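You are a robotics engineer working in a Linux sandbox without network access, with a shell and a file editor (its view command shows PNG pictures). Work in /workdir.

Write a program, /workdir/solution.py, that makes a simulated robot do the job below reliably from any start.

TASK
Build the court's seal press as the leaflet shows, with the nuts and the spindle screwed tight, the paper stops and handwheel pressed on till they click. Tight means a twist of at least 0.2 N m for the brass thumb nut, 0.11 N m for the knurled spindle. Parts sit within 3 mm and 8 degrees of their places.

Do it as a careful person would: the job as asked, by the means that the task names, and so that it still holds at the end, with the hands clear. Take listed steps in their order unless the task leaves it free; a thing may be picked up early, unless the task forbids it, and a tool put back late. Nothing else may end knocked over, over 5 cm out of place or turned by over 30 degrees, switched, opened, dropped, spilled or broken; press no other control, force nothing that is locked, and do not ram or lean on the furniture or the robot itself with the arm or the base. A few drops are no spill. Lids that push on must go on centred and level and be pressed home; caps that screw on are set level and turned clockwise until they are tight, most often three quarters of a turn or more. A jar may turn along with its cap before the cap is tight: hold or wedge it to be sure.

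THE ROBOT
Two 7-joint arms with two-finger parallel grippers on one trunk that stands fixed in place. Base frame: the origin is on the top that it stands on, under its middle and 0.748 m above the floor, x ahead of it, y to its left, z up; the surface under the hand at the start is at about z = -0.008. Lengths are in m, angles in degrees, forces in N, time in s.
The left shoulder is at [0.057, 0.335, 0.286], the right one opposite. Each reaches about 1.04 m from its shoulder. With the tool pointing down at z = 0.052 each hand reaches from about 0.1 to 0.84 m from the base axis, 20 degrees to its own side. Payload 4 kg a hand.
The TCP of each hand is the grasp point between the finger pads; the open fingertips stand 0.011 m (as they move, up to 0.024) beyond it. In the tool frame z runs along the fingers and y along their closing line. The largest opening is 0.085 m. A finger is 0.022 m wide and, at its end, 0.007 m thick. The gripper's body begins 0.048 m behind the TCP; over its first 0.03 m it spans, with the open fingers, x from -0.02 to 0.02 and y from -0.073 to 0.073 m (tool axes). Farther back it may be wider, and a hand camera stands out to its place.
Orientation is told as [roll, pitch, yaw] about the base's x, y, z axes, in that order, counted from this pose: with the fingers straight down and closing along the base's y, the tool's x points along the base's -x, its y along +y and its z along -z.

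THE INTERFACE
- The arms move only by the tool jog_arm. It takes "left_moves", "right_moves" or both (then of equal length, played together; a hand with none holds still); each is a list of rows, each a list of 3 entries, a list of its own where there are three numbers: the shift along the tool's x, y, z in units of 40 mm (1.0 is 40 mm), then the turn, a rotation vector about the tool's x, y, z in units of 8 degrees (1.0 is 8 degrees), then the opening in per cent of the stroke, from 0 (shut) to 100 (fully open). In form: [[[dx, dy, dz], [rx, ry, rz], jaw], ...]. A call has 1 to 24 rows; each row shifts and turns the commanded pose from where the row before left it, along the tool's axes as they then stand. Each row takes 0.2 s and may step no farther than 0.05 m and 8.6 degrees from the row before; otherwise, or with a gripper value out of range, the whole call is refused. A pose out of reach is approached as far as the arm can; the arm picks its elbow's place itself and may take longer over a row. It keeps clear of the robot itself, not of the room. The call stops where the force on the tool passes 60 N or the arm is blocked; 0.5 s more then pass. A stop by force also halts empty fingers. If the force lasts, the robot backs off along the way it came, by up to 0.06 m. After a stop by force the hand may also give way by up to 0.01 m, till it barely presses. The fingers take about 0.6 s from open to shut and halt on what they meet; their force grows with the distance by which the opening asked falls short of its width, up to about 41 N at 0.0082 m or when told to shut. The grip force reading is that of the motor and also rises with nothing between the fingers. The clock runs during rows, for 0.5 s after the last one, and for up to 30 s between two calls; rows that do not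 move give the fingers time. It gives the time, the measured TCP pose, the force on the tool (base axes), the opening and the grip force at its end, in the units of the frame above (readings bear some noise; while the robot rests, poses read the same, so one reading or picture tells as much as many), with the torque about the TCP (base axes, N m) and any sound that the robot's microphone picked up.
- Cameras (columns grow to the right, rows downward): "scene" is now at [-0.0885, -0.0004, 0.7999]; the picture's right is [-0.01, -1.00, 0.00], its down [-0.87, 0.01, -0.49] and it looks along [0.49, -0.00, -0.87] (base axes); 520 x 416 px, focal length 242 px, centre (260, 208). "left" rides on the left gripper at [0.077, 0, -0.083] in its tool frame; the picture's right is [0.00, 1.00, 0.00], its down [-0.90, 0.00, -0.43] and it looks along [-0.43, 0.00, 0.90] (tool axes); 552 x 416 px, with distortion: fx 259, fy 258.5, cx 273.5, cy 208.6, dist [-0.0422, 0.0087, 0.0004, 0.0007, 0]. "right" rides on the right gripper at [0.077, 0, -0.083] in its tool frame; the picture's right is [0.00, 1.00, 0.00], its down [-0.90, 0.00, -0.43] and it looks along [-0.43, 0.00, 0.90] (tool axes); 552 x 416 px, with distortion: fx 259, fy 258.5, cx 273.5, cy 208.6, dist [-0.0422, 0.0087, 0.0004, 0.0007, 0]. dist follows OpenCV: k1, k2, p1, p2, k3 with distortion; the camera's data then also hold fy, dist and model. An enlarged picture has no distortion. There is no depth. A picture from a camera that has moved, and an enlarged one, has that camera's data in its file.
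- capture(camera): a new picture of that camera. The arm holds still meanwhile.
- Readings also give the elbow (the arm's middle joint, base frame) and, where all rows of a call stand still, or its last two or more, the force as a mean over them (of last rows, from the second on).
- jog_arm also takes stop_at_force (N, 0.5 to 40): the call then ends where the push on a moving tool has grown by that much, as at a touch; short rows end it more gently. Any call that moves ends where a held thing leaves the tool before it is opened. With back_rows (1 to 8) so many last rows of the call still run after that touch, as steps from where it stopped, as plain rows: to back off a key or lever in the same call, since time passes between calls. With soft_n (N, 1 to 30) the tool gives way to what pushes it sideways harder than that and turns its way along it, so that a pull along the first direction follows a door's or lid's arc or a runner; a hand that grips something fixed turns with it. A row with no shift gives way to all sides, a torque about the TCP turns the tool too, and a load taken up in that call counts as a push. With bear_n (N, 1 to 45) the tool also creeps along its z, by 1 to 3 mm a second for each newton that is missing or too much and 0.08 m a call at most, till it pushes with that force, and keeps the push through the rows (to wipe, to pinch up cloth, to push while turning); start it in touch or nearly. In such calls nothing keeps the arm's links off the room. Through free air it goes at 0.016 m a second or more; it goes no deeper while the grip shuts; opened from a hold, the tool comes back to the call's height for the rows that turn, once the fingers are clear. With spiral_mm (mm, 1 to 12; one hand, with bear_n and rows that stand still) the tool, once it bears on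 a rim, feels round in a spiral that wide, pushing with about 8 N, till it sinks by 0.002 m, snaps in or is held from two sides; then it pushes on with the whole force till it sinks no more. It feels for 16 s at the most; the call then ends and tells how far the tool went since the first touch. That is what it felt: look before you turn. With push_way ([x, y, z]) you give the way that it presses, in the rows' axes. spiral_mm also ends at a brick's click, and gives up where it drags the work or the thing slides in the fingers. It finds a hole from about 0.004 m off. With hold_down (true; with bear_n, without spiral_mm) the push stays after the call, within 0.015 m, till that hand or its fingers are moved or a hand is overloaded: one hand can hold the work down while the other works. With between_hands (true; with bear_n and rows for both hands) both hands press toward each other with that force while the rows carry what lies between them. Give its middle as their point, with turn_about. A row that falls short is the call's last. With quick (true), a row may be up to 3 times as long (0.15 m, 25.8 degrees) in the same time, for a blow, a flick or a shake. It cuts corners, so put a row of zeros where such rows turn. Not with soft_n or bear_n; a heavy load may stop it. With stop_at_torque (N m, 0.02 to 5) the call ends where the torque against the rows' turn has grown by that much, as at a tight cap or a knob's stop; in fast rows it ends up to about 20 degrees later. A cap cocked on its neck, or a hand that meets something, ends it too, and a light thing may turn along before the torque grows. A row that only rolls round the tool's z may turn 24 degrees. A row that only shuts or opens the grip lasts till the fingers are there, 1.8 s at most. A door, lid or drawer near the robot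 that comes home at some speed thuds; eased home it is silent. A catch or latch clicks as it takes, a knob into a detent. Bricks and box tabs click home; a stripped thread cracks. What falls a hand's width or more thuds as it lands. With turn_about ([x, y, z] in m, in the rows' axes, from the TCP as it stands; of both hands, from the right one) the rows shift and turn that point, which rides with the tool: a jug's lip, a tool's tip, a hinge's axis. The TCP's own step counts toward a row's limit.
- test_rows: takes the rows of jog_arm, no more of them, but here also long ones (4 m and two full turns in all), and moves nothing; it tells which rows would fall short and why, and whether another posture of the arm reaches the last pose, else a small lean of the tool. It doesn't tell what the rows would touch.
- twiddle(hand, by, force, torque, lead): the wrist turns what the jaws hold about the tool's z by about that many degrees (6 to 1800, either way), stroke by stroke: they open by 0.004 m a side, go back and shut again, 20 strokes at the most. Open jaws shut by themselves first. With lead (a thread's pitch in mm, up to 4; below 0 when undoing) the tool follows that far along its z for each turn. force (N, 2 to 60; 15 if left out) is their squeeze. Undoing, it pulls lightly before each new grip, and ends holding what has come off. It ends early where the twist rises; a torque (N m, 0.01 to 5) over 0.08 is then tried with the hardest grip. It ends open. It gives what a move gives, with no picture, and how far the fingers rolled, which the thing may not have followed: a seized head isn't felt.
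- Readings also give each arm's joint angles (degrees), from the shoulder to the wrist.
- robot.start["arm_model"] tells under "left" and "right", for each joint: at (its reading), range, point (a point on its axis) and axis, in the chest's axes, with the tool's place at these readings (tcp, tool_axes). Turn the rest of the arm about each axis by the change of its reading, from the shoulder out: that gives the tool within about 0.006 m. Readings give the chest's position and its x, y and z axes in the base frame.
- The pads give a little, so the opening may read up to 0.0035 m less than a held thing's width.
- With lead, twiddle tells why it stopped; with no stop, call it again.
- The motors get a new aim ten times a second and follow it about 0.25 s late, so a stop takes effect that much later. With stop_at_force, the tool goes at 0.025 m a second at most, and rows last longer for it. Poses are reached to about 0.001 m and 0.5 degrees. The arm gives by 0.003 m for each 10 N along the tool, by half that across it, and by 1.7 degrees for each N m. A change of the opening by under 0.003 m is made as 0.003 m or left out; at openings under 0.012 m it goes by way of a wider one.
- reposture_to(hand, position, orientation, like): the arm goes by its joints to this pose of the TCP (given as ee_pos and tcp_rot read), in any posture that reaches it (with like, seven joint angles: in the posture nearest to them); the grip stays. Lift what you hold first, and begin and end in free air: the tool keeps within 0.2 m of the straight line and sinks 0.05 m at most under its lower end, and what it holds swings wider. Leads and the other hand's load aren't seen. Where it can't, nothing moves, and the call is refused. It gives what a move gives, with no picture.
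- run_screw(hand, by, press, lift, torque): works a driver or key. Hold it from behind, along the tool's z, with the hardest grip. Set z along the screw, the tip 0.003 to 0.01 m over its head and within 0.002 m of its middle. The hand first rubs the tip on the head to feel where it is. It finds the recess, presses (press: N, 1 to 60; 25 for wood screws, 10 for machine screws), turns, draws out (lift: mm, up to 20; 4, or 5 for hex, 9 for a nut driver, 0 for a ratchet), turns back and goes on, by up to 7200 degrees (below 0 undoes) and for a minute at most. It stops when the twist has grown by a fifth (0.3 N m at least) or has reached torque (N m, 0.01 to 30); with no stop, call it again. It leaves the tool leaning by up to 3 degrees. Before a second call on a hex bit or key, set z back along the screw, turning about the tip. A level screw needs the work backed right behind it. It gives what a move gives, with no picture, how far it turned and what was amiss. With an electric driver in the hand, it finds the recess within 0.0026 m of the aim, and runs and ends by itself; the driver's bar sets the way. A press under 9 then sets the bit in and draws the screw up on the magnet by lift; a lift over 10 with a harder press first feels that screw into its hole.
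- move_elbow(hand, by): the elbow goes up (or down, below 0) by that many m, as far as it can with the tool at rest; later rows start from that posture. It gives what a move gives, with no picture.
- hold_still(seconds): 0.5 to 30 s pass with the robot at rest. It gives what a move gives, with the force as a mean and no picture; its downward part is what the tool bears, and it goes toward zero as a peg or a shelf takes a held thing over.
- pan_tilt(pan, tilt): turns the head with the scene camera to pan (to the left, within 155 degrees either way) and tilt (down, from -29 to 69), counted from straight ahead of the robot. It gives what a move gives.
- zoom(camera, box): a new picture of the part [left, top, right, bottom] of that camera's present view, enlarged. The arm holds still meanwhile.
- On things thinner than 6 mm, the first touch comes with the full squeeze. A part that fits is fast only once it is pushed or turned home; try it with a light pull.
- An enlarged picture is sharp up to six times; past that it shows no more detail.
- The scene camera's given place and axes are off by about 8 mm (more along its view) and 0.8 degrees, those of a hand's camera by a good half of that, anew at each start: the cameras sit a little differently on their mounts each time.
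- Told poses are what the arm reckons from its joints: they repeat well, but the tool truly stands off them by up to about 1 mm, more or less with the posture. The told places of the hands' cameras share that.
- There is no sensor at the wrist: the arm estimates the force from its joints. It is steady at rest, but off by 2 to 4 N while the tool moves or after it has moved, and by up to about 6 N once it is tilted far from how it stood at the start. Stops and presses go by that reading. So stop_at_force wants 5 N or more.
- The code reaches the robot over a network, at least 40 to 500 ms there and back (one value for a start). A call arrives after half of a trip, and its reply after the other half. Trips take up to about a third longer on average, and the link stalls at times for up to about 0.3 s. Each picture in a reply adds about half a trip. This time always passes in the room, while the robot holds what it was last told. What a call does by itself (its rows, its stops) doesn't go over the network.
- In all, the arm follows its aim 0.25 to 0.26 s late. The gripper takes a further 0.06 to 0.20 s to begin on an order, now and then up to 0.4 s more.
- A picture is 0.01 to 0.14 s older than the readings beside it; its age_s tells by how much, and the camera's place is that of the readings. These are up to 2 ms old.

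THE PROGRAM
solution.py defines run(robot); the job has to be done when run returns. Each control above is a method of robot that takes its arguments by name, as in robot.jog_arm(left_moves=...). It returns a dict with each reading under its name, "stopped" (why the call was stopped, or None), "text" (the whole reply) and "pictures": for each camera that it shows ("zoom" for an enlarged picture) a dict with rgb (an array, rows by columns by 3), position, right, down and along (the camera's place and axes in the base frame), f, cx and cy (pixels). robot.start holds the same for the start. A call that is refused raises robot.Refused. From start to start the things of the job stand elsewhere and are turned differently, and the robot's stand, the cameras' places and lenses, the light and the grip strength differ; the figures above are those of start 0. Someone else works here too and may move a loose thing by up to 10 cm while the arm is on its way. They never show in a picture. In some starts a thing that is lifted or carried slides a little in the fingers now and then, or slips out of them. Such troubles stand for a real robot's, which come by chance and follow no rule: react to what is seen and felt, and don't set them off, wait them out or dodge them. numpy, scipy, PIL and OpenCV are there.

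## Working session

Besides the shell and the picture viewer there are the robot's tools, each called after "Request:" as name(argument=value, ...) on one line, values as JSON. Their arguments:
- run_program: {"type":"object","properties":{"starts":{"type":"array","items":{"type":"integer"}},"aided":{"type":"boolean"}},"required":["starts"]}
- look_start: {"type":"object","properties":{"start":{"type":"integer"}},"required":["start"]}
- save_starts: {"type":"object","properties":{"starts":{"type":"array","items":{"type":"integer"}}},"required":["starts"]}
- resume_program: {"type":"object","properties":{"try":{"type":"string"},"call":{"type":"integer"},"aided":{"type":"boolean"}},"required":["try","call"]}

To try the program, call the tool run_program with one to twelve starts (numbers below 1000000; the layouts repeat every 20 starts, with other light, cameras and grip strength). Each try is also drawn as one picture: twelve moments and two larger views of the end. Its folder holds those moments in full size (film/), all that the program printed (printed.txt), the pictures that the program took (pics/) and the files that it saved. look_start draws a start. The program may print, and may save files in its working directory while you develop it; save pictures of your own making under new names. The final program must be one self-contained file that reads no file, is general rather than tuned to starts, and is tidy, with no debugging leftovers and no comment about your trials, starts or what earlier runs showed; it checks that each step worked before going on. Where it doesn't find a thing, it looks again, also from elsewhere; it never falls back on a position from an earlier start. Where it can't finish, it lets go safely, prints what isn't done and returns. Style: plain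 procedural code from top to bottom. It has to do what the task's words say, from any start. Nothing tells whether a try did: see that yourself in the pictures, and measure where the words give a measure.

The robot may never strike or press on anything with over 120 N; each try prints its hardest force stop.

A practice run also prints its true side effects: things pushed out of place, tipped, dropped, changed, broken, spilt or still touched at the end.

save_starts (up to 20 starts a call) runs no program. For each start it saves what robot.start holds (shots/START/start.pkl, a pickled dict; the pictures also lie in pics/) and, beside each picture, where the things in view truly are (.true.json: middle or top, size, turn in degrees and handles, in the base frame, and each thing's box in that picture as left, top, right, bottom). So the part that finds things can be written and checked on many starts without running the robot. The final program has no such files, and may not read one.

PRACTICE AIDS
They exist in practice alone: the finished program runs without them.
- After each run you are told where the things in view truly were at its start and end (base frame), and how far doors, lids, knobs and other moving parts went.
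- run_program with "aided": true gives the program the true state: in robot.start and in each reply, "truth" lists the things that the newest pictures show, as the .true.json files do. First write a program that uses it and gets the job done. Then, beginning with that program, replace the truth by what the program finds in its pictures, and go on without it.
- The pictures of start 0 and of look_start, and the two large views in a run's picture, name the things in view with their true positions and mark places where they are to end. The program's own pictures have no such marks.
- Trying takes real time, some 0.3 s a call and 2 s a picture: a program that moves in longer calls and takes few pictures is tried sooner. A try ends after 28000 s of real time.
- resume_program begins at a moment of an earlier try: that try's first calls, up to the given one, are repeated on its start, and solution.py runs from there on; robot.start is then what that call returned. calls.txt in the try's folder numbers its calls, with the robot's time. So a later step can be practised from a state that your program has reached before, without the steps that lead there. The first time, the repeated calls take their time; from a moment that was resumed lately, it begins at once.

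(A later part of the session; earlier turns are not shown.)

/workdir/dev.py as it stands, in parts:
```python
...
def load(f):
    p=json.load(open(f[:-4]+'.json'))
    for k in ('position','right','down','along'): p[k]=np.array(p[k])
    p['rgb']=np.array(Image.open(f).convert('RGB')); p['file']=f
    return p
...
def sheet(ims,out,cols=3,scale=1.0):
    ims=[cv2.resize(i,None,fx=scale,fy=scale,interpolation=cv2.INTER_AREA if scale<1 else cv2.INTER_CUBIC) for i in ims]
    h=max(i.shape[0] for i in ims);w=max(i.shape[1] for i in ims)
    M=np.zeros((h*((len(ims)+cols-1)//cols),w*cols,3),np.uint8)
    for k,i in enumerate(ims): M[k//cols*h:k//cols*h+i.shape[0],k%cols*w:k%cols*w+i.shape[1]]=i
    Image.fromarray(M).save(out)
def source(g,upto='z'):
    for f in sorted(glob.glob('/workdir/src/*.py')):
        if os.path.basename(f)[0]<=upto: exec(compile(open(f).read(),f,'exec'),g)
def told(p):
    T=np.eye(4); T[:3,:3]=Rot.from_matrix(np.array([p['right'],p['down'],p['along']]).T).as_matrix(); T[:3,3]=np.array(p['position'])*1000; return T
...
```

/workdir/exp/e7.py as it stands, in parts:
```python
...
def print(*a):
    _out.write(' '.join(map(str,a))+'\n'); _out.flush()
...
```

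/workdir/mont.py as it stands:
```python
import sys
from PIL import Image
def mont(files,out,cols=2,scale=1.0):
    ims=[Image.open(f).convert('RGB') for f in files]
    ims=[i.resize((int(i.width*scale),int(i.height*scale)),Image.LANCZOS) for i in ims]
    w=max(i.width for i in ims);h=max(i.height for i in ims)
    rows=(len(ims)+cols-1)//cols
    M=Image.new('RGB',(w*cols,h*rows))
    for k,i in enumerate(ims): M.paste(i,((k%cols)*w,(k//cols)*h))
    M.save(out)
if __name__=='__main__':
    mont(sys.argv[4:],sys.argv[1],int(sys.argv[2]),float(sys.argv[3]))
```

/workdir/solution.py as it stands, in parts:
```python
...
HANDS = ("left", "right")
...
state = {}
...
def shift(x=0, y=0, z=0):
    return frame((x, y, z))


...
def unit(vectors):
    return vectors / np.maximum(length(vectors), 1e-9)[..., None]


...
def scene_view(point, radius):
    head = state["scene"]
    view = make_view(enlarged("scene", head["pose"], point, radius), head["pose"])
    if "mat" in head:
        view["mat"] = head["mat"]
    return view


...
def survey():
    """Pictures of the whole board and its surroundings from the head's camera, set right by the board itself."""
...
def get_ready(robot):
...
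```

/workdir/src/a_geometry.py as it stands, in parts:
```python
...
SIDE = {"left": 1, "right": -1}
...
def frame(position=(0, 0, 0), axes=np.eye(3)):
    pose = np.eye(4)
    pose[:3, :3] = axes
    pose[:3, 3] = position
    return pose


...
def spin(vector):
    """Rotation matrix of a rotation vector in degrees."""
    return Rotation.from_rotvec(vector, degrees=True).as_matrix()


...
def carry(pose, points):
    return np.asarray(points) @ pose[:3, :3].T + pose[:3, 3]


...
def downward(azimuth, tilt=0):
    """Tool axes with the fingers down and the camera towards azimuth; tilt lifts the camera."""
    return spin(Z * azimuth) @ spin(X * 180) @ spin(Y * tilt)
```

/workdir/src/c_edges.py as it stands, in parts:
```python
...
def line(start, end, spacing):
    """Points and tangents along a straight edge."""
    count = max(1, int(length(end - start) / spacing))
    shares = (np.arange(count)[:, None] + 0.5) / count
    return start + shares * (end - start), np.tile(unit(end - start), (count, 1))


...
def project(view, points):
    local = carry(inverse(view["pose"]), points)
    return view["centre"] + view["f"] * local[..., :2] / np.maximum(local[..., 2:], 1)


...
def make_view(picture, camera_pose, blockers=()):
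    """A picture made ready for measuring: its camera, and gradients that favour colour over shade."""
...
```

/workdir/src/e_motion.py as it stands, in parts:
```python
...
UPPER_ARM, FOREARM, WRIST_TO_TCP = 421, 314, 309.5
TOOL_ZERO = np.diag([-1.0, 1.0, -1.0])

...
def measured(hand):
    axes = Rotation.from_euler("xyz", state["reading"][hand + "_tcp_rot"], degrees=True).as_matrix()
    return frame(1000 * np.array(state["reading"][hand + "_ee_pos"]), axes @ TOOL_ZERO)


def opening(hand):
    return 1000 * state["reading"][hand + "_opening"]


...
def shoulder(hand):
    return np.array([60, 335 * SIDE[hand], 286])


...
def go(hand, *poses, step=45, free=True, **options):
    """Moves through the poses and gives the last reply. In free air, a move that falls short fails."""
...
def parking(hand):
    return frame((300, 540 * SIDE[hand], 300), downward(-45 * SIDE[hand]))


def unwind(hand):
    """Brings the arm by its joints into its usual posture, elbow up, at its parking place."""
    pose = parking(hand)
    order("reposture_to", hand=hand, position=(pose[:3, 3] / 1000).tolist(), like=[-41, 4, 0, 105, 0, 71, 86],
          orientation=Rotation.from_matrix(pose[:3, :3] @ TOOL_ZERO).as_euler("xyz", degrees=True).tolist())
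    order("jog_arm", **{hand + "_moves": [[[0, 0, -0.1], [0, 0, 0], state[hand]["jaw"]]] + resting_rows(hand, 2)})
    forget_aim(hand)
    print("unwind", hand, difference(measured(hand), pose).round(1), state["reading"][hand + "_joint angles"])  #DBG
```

Request:
resume_program(try="011_start4", call=25)

```text
start 4: the program ran to its end; ended at 61 s after 5 calls; force stops 0; side effects: none; picture: runs/014_start4/film.png
truly, at the start (base frame, m): red counter die middle [0.216, 0.213, 0.015], turned 160.0 degrees; brass seal die middle [0.177, -0.092, 0.031], turned -91.0 degrees; steel guide bar middle [0.355, 0.254, 0.021], turned -91.0 degrees; green bridge middle [0.333, -0.004, 0.016], turned -94.0 degrees; long black pillar middle [0.317, 0.31, 0.027], turned -42.0 degrees; short brass pillar middle [0.27, 0.165, 0.021], turned 91.0 degrees; long black pillar middle [0.311, -0.211, 0.027], turned 26.0 degrees; short brass pillar middle [0.349, -0.248, 0.021], turned 132.0 degrees; brass thumb nut middle [0.399, 0.306, 0.016], turned -15.0 degrees; white paper stop middle [0.236, 0.381, 0.015], turned 10.0 degrees; brass thumb nut middle [0.238, -0.188, 0.016], turned 86.0 degrees; white paper stop middle [0.218, -0.247, 0.015], turned -159.0 degrees; knurled spindle middle [0.273, 0.237, 0.022], turned -39.0 degrees; black handwheel middle [0.262, -0.079, 0.016], turned -91.0 degrees; seal press leaflet middle [0.5, 0.06, 0.131], turned -91.0 degrees; seal press base middle [0.246, 0.066, 0.062], turned -91.0 degrees
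truly, at the end (base frame, m): red counter die middle [0.216, 0.213, 0.015], turned 160.0 degrees; brass seal die middle [0.177, -0.092, 0.031], turned -91.0 degrees; steel guide bar middle [0.355, 0.254, 0.021], turned -91.0 degrees; green bridge middle [0.333, -0.004, 0.016], turned -94.0 degrees; long black pillar middle [0.317, 0.31, 0.027], turned -42.0 degrees; short brass pillar middle [0.27, 0.165, 0.021], turned 91.0 degrees; long black pillar middle [0.311, -0.211, 0.027], turned 26.0 degrees; short brass pillar middle [0.349, -0.248, 0.021], turned 132.0 degrees; brass thumb nut middle [0.399, 0.306, 0.016], turned -15.0 degrees; brass thumb nut middle [0.238, -0.188, 0.016], turned 86.0 degrees; white paper stop middle [0.218, -0.247, 0.015], turned -159.0 degrees; knurled spindle middle [0.273, 0.237, 0.022], turned -39.0 degrees; black handwheel middle [0.262, -0.079, 0.016], turned -91.0 degrees
```

```bash
cd /workdir && d=$(ls -d runs/* | tail -1); grep right $d/out.txt; ls $d/pics/*.png; python mont.py v/a.png 3 1 $(ls $d/pics/*.png | tail -3)
```

```text
right_ee_pos: [0.3103, -0.5251, 0.3006]
right_tcp_rot: [0.7, -1.9, -129.0]
right_contact_force: [17.1, 33.2, 0.6]
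right_mean force: [17.04, 33.24, 0.64]
right_moment: [-1.7, 0.57, 2.68]
right_opening: 0.0848
right_grasp_force: 0.0
right_joint angles: [-30.6, 1.8, 6.0, 106.0, 1.8, 71.5, 87.1]
right_elbow: [0.069, -0.3419, 0.706]
runs/014_start4/pics/035_right.png
runs/014_start4/pics/037_scene.png
runs/014_start4/pics/039_scene.png
```

View /workdir/v/a.png

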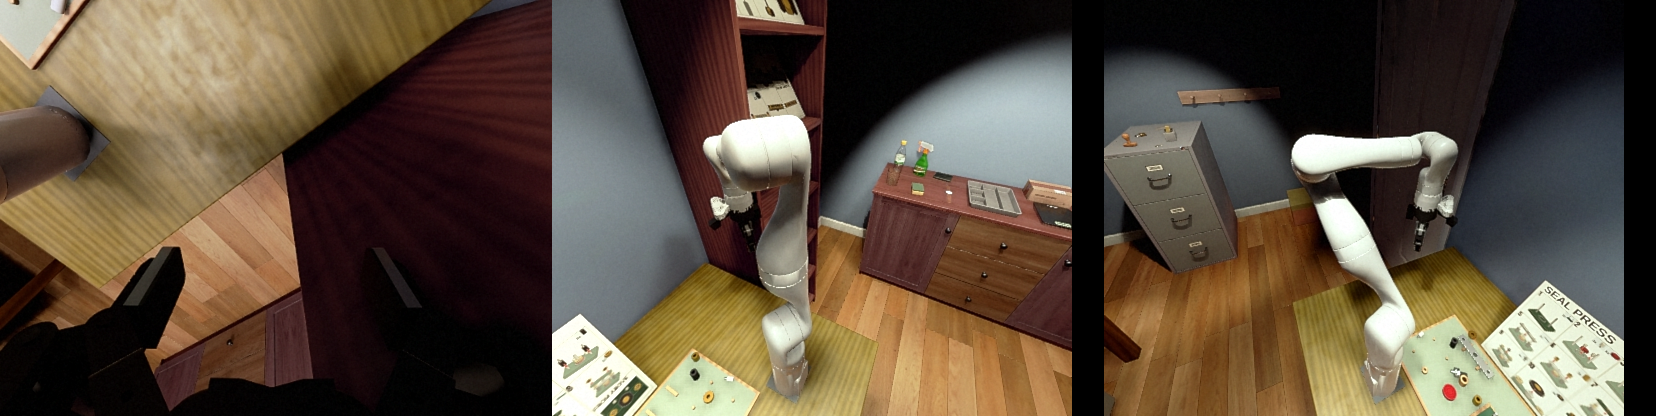

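```bash
cd /workdir && cat > /tmp/t.py <<'E'
from dev import *
source(globals())
ims=[]
for s in range(20):
    f=glob.glob(f'shots/{s}/pics/*scene.png')[0]
    p=load(f)
    th=[]
    for g in glob.glob(f'shots/{s}/pics/*.true.json'):
        t=json.load(open(g)); th+=t['things'] if isinstance(t,dict) else t
    b=[t for t in th if t['name']=='seal press base'][0]
    T=frame((b['centre'][0]*1000,b['centre'][1]*1000,b['foot_top_z'][0]*1000),spin(Z*b['yaw']))
    v=make_view(p,told(p)); im=p['rgb'].copy()
    for hw,c in ((500,(0,255,255)),(600,(255,0,255))):
        P=project(v,carry(T,[(-hw,-300,-10),(-hw,350,-10),(hw,350,-10),(hw,-300,-10)])).astype(np.int32)
        cv2.polylines(im,[P],False,c,1,cv2.LINE_AA)
    cv2.putText(im,str(s),(5,25),0,0.9,(255,255,0),2); ims.append(im)
sheet(ims,'v/a.png',5,0.75)
E
python /tmp/t.py
```

```text
(no output)
```

View /workdir/v/a.png

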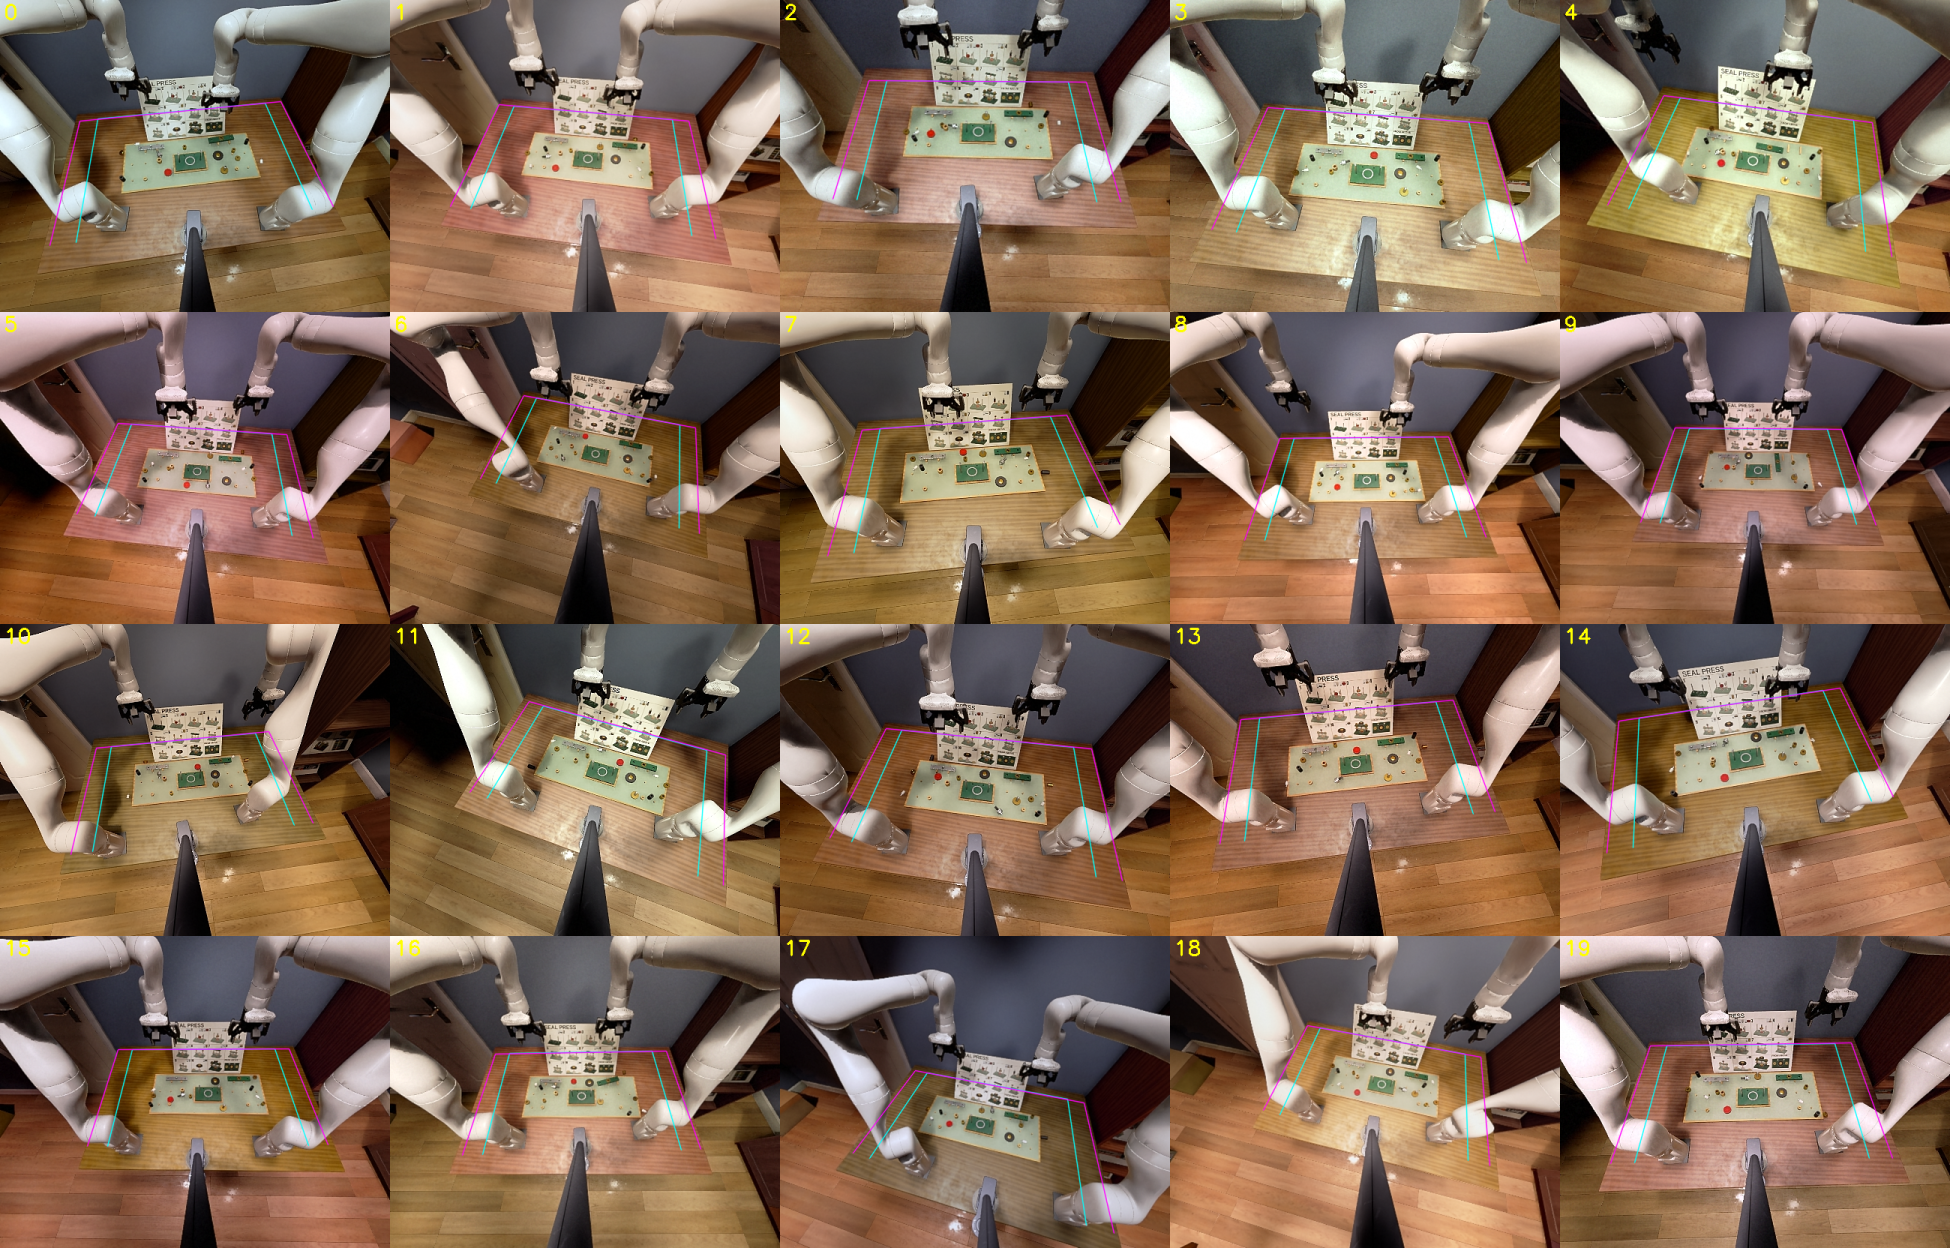

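```bash
cd /workdir && python - <<'E'
s=open('src/e_motion.py').read()
s=s.replace('frame((300, 540 * SIDE[hand], 300), downward(-45 * SIDE[hand]))','frame((410, 385 * SIDE[hand], 320), downward(-30 * SIDE[hand]))')
s=s.replace('like=[-41, 4, 0, 105, 0, 71, 86]','like=PARKED_JOINTS[hand]')
s=s.replace('''TOOL_ZERO =''','''PARKED_JOINTS = {"left": [-8, 12, 0, 95, 0, 73, 125], "right": [8, 12, 0, 95, 0, 73, 125]}
TOOL_ZERO =''',1)
open('src/e_motion.py','w').write(s)
E
grep -n "like" -r exp/*.py | head; python - <<'E'
import pickle
s=pickle.load(open('/workdir/shots/0/start.pkl','rb'))
for h in ('left','right'):
    m=s['arm_model'][h]
    print(m if not isinstance(m,dict) else {k:v for k,v in m.items()})
E
```

```text
exp/lib0.py:47:    o=upd(S['robot'].reposture_to(hand=h,position=[0.33,s*0.40,0.30],orientation=rpy(down(-90*s)),like=[-15,10,0,100,0,70,105]))
{'at': [-28.01, 33.54, -66.35, 87.48, 30.98, 79.26, 139.39], 'range': [[-175.0, 175.0], [-126.0, 126.0], [-175.0, 175.0], [2.0, 145.0], [-175.0, 175.0], [-117.0, 117.0], [-175.0, 175.0]], 'point': [[0.06, 0.33, -0.1283], [0.0575, 0.3347, 0.0], [0.1571, 0.395, 0.1754], [0.2567, 0.445, 0.3539], [0.4091, 0.3072, 0.3186], [0.488, 0.2393, 0.299], [0.488, 0.2389, 0.1316]], 'axis': [[0.0, 0.0, -1.0], [-0.4696, 0.8829, 0.0], [0.4879, 0.2595, 0.8335], [0.4856, 0.7128, -0.5062], [0.7461, -0.6396, -0.1849], [0.6508, 0.7593, -0.0004], [0.0009, -0.0012, -1.0]], 'slides': [False, False, False, False, False, False, False], 'tcp': [0.4882, 0.2388, -0.0105], 'tool_axes': [[-1.0, -0.0001, -0.0009], [-0.0001, 1.0, -0.0012], [0.0009, -0.0012, -1.0]]}
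{'at': [11.56, 24.95, -27.48, 89.52, 12.05, 68.6, 138.78], 'range': [[-175.0, 175.0], [-126.0, 126.0], [-175.0, 175.0], [2.0, 145.0], [-175.0, 175.0], [-117.0, 117.0], [-175.0, 175.0]], 'point': [[0.06, -0.33, -0.1283], [0.0611, -0.3353, 0.0], [0.1493, -0.3237, 0.1908], [0.2325, -0.3009, 0.3828], [0.3744, -0.168, 0.3076], [0.4484, -0.1028, 0.2688], [0.448, -0.1028, 0.1013]], 'axis': [[0.0, 0.0, 1.0], [-0.2004, 0.9797, 0.0], [-0.4132, -0.0845, -0.9067], [-0.5877, 0.7853, 0.1946], [-0.699, -0.614, 0.3666], [-0.6598, 0.7514, 0.0004], [0.0016, 0.0009, 1.0]], 'slides': [False, False, False, False, False, False, False], 'tcp': [0.4478, -0.1029, -0.0407], 'tool_axes': [[-1.0, -0.0011, 0.0016], [-0.0011, 1.0, -0.0009], [-0.0016, -0.0009, -1.0]]}
```

```bash
cd /workdir && python - <<'E'
s=open('src/e_motion.py').read()
s=s.replace('like=PARKED_JOINTS[hand]','like=PARKED_JOINTS')
s=s.replace('''{"left": [-8, 12, 0, 95, 0, 73, 125], "right": [8, 12, 0, 95, 0, 73, 125]}''','[-8, 12, 0, 95, 0, 73, 38]')
open('src/e_motion.py','w').write(s)
E
cat > exp/harness.py <<'E'
import pickle,time,builtins,json,traceback
np.set_printoptions(precision=2,suppress=True,linewidth=220,legacy='1.25')
_out=open('out.txt','w'); _log=open('log.txt','w'); _n=[0]; TRUTH={}
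def print(*a):
    s=' '.join(map(str,a))
    _out.write(f"[{_n[0]} {state.get('reading',{}).get('time',0):.0f}s] "+s+'\n'); _out.flush(); _log.write('   # '+s+'\n'); _log.flush()
def slim(v): return {k:x for k,x in v.items() if k not in('dx','dy')}
def _swivel(hand):
    p=measured(hand); along=unit(p[:3,3]-WRIST_TO_TCP*p[:3,2]-shoulder(hand)); up=unit(Z-along[2]*along)
    e=1000*np.array(state['reading'][hand+'_elbow'])-shoulder(hand)
    return np.degrees(np.arctan2(e@np.cross(up,along)*SIDE[hand],e@up))
_order=order
_KNOWN=('time','left_','right_','chest','head pan','left joints','right joints')
def order(control,**k):
    _n[0]+=1
    r=_order(control,**k)
    tr=r.get('truth') or []
    TRUTH['last']=tr['things'] if isinstance(tr,dict) else tr
    if control in('zoom','capture'):
        _log.write(f"{_n[0]} {control} {k['camera']}\n"); return r
    hs=[h for h in HANDS if h+'_moves' in k or k.get('hand')==h]
    opts={a:(len(b) if a.endswith('moves') else b) for a,b in k.items() if a not in('hand','like','position','orientation')}
    s=f"{_n[0]} t={r.get('time')} {control} {opts}"
    if control!='test_rows':
      for h in hs:
        rd=state['reading']
        s+=f" | {h[0]} {measured(h)[:3,3].round(1)} {rd[h+'_tcp_rot']} F{rd[h+'_contact_force']} M{rd[h+'_moment']} o={opening(h):.1f} g={rd[h+'_grasp_force']} sw={_swivel(h):.0f} q={np.round(rd[h+'_joint angles']).astype(int).tolist()} e={(1000*np.array(rd[h+'_elbow'])).round().astype(int).tolist()}"
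    extra=[l for l in r['text'].split('\n') if l and not l.startswith(_KNOWN)]
    _log.write(s+(' >> '+' / '.join(extra) if extra else '')+'\n'); _log.flush()
    return r
E
cat > exp/e8.py <<'E'
def run(robot):
    get_ready(robot)
    views=survey()
    truth={}
    for x in (-280,0,280):
        scene_view(carry(state['press'],(x,0,0)),220)
        for th in TRUTH['last']: truth[th['name'],tuple(th['centre'])]=th
    pickle.dump(dict(views=[slim(v) for v in views],state={k:v for k,v in state.items() if k not in('robot','reading')},truth=list(truth.values())),open('survey.pkl','wb'))
    h='left'
    order('move_elbow',hand=h,by=0.2)
    go(h,shift(z=5)@state[h]['aim'])
    for fix in (0,1):
      for p,az in (((300,250,120),90),((300,250,120),0),((300,250,120),-120),((200,380,120),-90),((200,380,120),90),((450,420,120),0),((300,0,200),0),((300,-150,200),90),((410,385,320),-30)):
        go(h,frame(p,downward(az)))
        if fix:
            order('move_elbow',hand=h,by=0.2)
            go(h,shift(z=-40)@state[h]['aim'])
E
cat src/*.py exp/harness.py exp/e8.py > solution.py
```

```text
(no output)
```

Request:
run_program(starts=[4], aided=true)

```text
start 4: the program crashed; ended at 107 s after 57 calls; force stops 0; side effects: none; picture: runs/015_start4/film.png
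truly, at the start (base frame, m): red counter die middle [0.216, 0.213, 0.015], turned 160.0 degrees; brass seal die middle [0.177, -0.092, 0.031], turned -91.0 degrees; steel guide bar middle [0.355, 0.254, 0.021], turned -91.0 degrees; green bridge middle [0.333, -0.004, 0.016], turned -94.0 degrees; long black pillar middle [0.317, 0.31, 0.027], turned -42.0 degrees; short brass pillar middle [0.27, 0.165, 0.021], turned 91.0 degrees; long black pillar middle [0.311, -0.211, 0.027], turned 26.0 degrees; short brass pillar middle [0.349, -0.248, 0.021], turned 132.0 degrees; brass thumb nut middle [0.399, 0.306, 0.016], turned -15.0 degrees; white paper stop middle [0.236, 0.381, 0.015], turned 10.0 degrees; brass thumb nut middle [0.238, -0.188, 0.016], turned 86.0 degrees; white paper stop middle [0.218, -0.247, 0.015], turned -159.0 degrees; knurled spindle middle [0.273, 0.237, 0.022], turned -39.0 degrees; black handwheel middle [0.262, -0.079, 0.016], turned -91.0 degrees; seal press leaflet middle [0.5, 0.06, 0.131], turned -91.0 degrees; seal press base middle [0.246, 0.066, 0.062], turned -91.0 degrees
truly, at the end (base frame, m): red counter die middle [0.216, 0.213, 0.015], turned 160.0 degrees; brass seal die middle [0.177, -0.092, 0.031], turned -91.0 degrees; steel guide bar middle [0.355, 0.254, 0.021], turned -91.0 degrees; green bridge middle [0.333, -0.004, 0.016], turned -94.0 degrees; long black pillar middle [0.317, 0.31, 0.027], turned -42.0 degrees; short brass pillar middle [0.27, 0.165, 0.021], turned 91.0 degrees; long black pillar middle [0.311, -0.211, 0.027], turned 26.0 degrees; short brass pillar middle [0.349, -0.248, 0.021], turned 132.0 degrees; brass thumb nut middle [0.399, 0.306, 0.016], turned -15.0 degrees; brass thumb nut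 middle [0.238, -0.188, 0.016], turned 86.0 degrees; white paper stop middle [0.218, -0.247, 0.015], turned -159.0 degrees; knurled spindle middle [0.273, 0.237, 0.022], turned -39.0 degrees; black handwheel middle [0.262, -0.079, 0.016], turned -91.0 degrees; seal press base middle [0.246, 0.066, 0.062], turned -91.0 degrees; seal press board middle [0.261, 0.066, 0.017], turned -91.0 degrees; seal press leaflet middle [0.5, 0.06, 0.131], turned -91.0 degrees
Traceback (most recent call last):
  File "solution.py", line 762, in run
    go(h,frame(p,downward(az)))
    ~~^^^^^^^^^^^^^^^^^^^^^^^^^
  File "solution.py", line 535, in go
    raise Failed(f"the {hand} hand fell short: {reply['stopped'] or 'out of reach'}")
<run_path>.Failed: the left hand fell short: out of reach
```

```bash
cd /workdir && d=$(ls -d runs/* | tail -1); grep -v "zoom\|#" $d/log.txt | sed 's/ M\[[^]]*\]//; s/ o=.* sw/ sw/; s/jog_arm//; s/_moves//' | cut -c1-220
```

```text
1 t=1.0  {'left': 2} | l [379.6 429.5 350.7] [0.0, -0.3, 0.1] F[1.5, 1.5, 1.2] sw=-3 q=[18, 2, 38, 96, -2, 81, -160] e=[84, 329, 706]
2 t=12.0 reposture_to {} | l [410.3 385.5 320.1] [-0.1, -0.1, 150.3] F[1.0, 2.1, 1.7] sw=0 q=[-9, 7, 0, 97, 0, 76, 39] e=[108, 343, 704]
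3 t=13.3  {'left': 3} | l [410.4 385.4 324.3] [-0.1, 0.0, 150.3] F[4.0, 1.8, 1.7] sw=0 q=[-9, 7, 0, 96, 0, 77, 39] e=[106, 343, 704]
4 t=14.3  {'right': 1} | r [375.4 -19.1 350.5] [0.0, 0.0, 0.0] F[0.0, 0.0, 0.1] sw=1 q=[45, 18, 0, 77, 0, 85, 136] e=[156, -243, 686]
5 t=20.1 reposture_to {} | r [ 409.5 -385.4  319.8] [-0.1, 0.2, -150.1] F[-1.5, 1.1, 0.4] sw=0 q=[-11, 7, -2, 97, 0, 76, 39] e=[106, -344, 704]
6 t=21.5  {'right': 3} | r [ 409.6 -385.1  323.5] [-0.1, 0.2, -150.0] F[-1.8, 1.3, -1.5] sw=0 q=[-11, 6, -2, 96, 0, 77, 39] e=[105, -344, 704]
7 capture scene
9 t=27.0  {'left': 17} | l [246.7  71.2 201.3] [-0.1, -0.1, 28.0] F[1.2, 1.1, 1.9] sw=10 q=[21, 13, -39, 117, 10, 54, 87] e=[147, 304, 697]
12 t=30.0  {'left': 6} | l [254.4  72.8 155.2] [0.0, 0.1, -1.9] F[1.9, 1.0, 1.3] sw=16 q=[18, 20, -43, 121, 19, 46, 108] e=[197, 292, 682]
15 t=32.7  {'left': 5} | l [321.5  64.8 151.6] [-0.2, 25.2, -1.8] F[1.4, 1.4, 2.6] sw=30 q=[7, 42, -44, 95, 11, 71, 129] e=[339, 302, 600]
17 t=36.9  {'left': 14} | l [256.   66.6 156.5] [-0.1, 0.1, 88.5] F[0.4, 0.8, 3.4] sw=7 q=[37, 16, -20, 120, 8, 44, 30] e=[156, 264, 690]
19 t=40.2  {'left': 10} | l [245.   77.8 160.9] [0.1, 0.1, 148.3] F[0.8, 1.3, 2.3] sw=3 q=[47, 13, -8, 123, 2, 44, -24] e=[129, 265, 696]
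21 t=43.5  {'left': 10} | l [235.5  72.1 161. ] [0.2, 0.0, -151.5] F[2.5, 0.9, 2.4] sw=0 q=[57, 13, 2, 123, -1, 44, -83] e=[114, 255, 696]
23 t=46.9  {'left': 10} | l [235.9  61.  161.2] [0.0, -0.2, -91.6] F[1.1, 3.3, 2.4] sw=-4 q=[70, 14, 16, 122, -5, 45, -139] e=[101, 237, 694]
25 t=53.8  {'left': 20} | l [410.6 384.9 319.5] [0.3, -0.1, 150.1] F[0.9, 0.5, 2.0] sw=-5 q=[18, 7, 32, 98, -4, 77, 44] e=[114, 319, 703]
26 t=58.2  {'right': 18} | r [245.8  66.2 196.8] [-0.2, -0.1, -31.7] F[-0.5, -0.9, 1.3] sw=22 q=[38, 30, -40, 97, 22, 62, 64] e=[226, -210, 653]
29 t=61.2  {'right': 6} | r [243.5  67.9 149.1] [-0.2, 0.0, -1.8] F[-0.5, -0.3, 1.5] sw=28 q=[36, 36, -46, 100, 30, 57, 85] e=[263, -194, 629]
32 t=64.1  {'right': 5} | r [308.8  64.7 145. ] [0.0, 25.1, -1.4] F[0.3, 0.0, -1.5] sw=42 q=[20, 54, -52, 80, 18, 75, 110] e=[379, -225, 539]
34 t=68.3  {'right': 14} | r [242.8  66.  155.7] [-0.2, 0.2, -91.4] F[-0.4, 0.1, 0.6] sw=12 q=[50, 29, -22, 101, 13, 52, 12] e=[194, -180, 656]
36 t=71.6  {'right': 10} | r [245.4  68.7 154.3] [0.1, 0.2, -151.5] F[-0.5, 0.4, 0.8] sw=4 q=[61, 28, -6, 101, 4, 51, -40] e=[159, -163, 659]
38 t=74.9  {'right': 10} | r [247.1  67.5 154.3] [-0.1, 0.0, 148.5] F[-1.5, 0.1, -0.6] sw=-4 q=[71, 27, 9, 102, -5, 52, -91] e=[128, -148, 659]
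40 t=78.2  {'right': 10} | r [247.4  66.  154.1] [0.0, -0.1, 88.5] F[-2.1, -1.0, -0.1] sw=-11 q=[82, 28, 25, 102, -14, 53, -142] e=[95, -132, 656]
42 t=85.1  {'right': 19} | r [ 410.3 -385.1  320.4] [0.0, 0.0, -149.9] F[-2.1, -0.2, 0.5] sw=4 q=[-29, 8, -23, 96, 3, 76, 36] e=[106, -362, 703]
52 t=89.9 move_elbow {'by': 0.2} | l [410.6 384.8 319.5] [0.3, -0.1, 150.2] F[0.9, 0.5, 1.8] sw=-5 q=[18, 7, 32, 98, -4, 77, 44] e=[113, 319, 703] >> left hand out of reach, approached as far as the arm can: row 1
53 t=91.2  {'left': 3} | l [410.5 384.8 324.5] [0.3, -0.1, 150.2] F[1.1, -0.1, 2.2] sw=-5 q=[18, 7, 32, 97, -4, 78, 44] e=[112, 319, 703]
54 t=95.6  {'left': 18} | l [299.8 250.9 119.6] [-0.1, 0.2, -90.1] F[1.9, 0.6, 1.3] sw=-7 q=[44, 13, 31, 137, -12, 32, -94] e=[134, 267, 695]
55 t=99.2  {'left': 14} | l [299.9 250.7 119.2] [-0.2, 0.1, -179.9] F[1.9, 0.5, 3.6] sw=-2 q=[26, 12, 10, 137, -3, 31, -14] e=[142, 295, 697]
56 t=103.3  {'left': 17} | l [300.  250.5 119.8] [0.0, -0.3, 60.2] F[0.8, 1.5, 0.9] sw=5 q=[3, 13, -18, 136, 8, 32, 92] e=[154, 331, 696]
57 t=106.6  {'left': 6} | l [247.9 318.7 119.4] [0.1, 0.1, 75.7] F[1.9, 1.5, 2.1] sw=9 q=[-41, 9, -49, 145, 14, 30, 85] e=[103, 378, 702] >> left hand out of reach, approached as far as the arm can: row 3 (row 3: joint 4
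```

```bash
cd /workdir && cat >> dev.py <<'E'
def surveys(g,pat='runs/*/survey.pkl'):
    out={}
    for f in sorted(glob.glob('/workdir/'+pat)): out[int(f.split('start')[1].split('/')[0])]=f
    return dict(sorted(out.items()))
def revive(g,v):
    w=g['make_view']({'rgb':v['rgb'],'f':v['f'],'cx':v['centre'][0]+.5,'cy':v['centre'][1]+.5},v['pose']); w.update(v); return w
def load_survey(g,f):
    d=pickle.load(open(f,'rb')); d['views']=[revive(g,v) for v in d['views']]
    g['state'].clear(); g['state'].update(d['state']); return d
def mosaic(g,views,press,sc=1.0,xr=430,y0=-150,y1=190,key='rgb'):
    xs,ys=np.meshgrid(np.arange(-xr,xr,1/sc),np.arange(y1,y0,-1/sc)); P=g['carry'](press,np.dstack([xs,ys,0*xs]))
    out=np.zeros(xs.shape+(3,),np.uint8); best=np.full(xs.shape,1.0)
    for v in views:
        px=g['project'](v,P).astype(np.float32); d=np.abs(px/v['size']*2-1).max(-1)
        im=cv2.remap(v[key],px,None,cv2.INTER_LINEAR); k=d<best; out[k]=im[k]; best[k]=d[k]
    return out
E
cat > /tmp/t.py <<'E'
from dev import *
source(globals()); G=globals()
ims=[]
for s,f in surveys(G).items():
    d=load_survey(G,f); im=mosaic(G,d['views'],state['press'],1.0); cv2.putText(im,str(s),(5,25),0,0.9,(255,255,0),2); ims.append(im)
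sheet(ims,'v/a.png',3,0.75)
ims=[]
for s,f in surveys(G).items():
    d=load_survey(G,f); ims.append(mosaic(G,d['views'],state['press'],2.0,350,-130,160))
m=np.median(ims,0).astype(np.uint8)
for x in range(-300,301,50): cv2.putText(m,str(x),((x+350)*2-12,575),0,0.4,(255,255,255),1); cv2.line(m,((x+350)*2,550),((x+350)*2,560),(255,255,255))
for y in range(-100,151,50): cv2.putText(m,str(y),(2,(160-y)*2+4),0,0.4,(255,255,255),1)
Image.fromarray(m).save('v/b.png')
E
python /tmp/t.py
```

```text
(no output)
```

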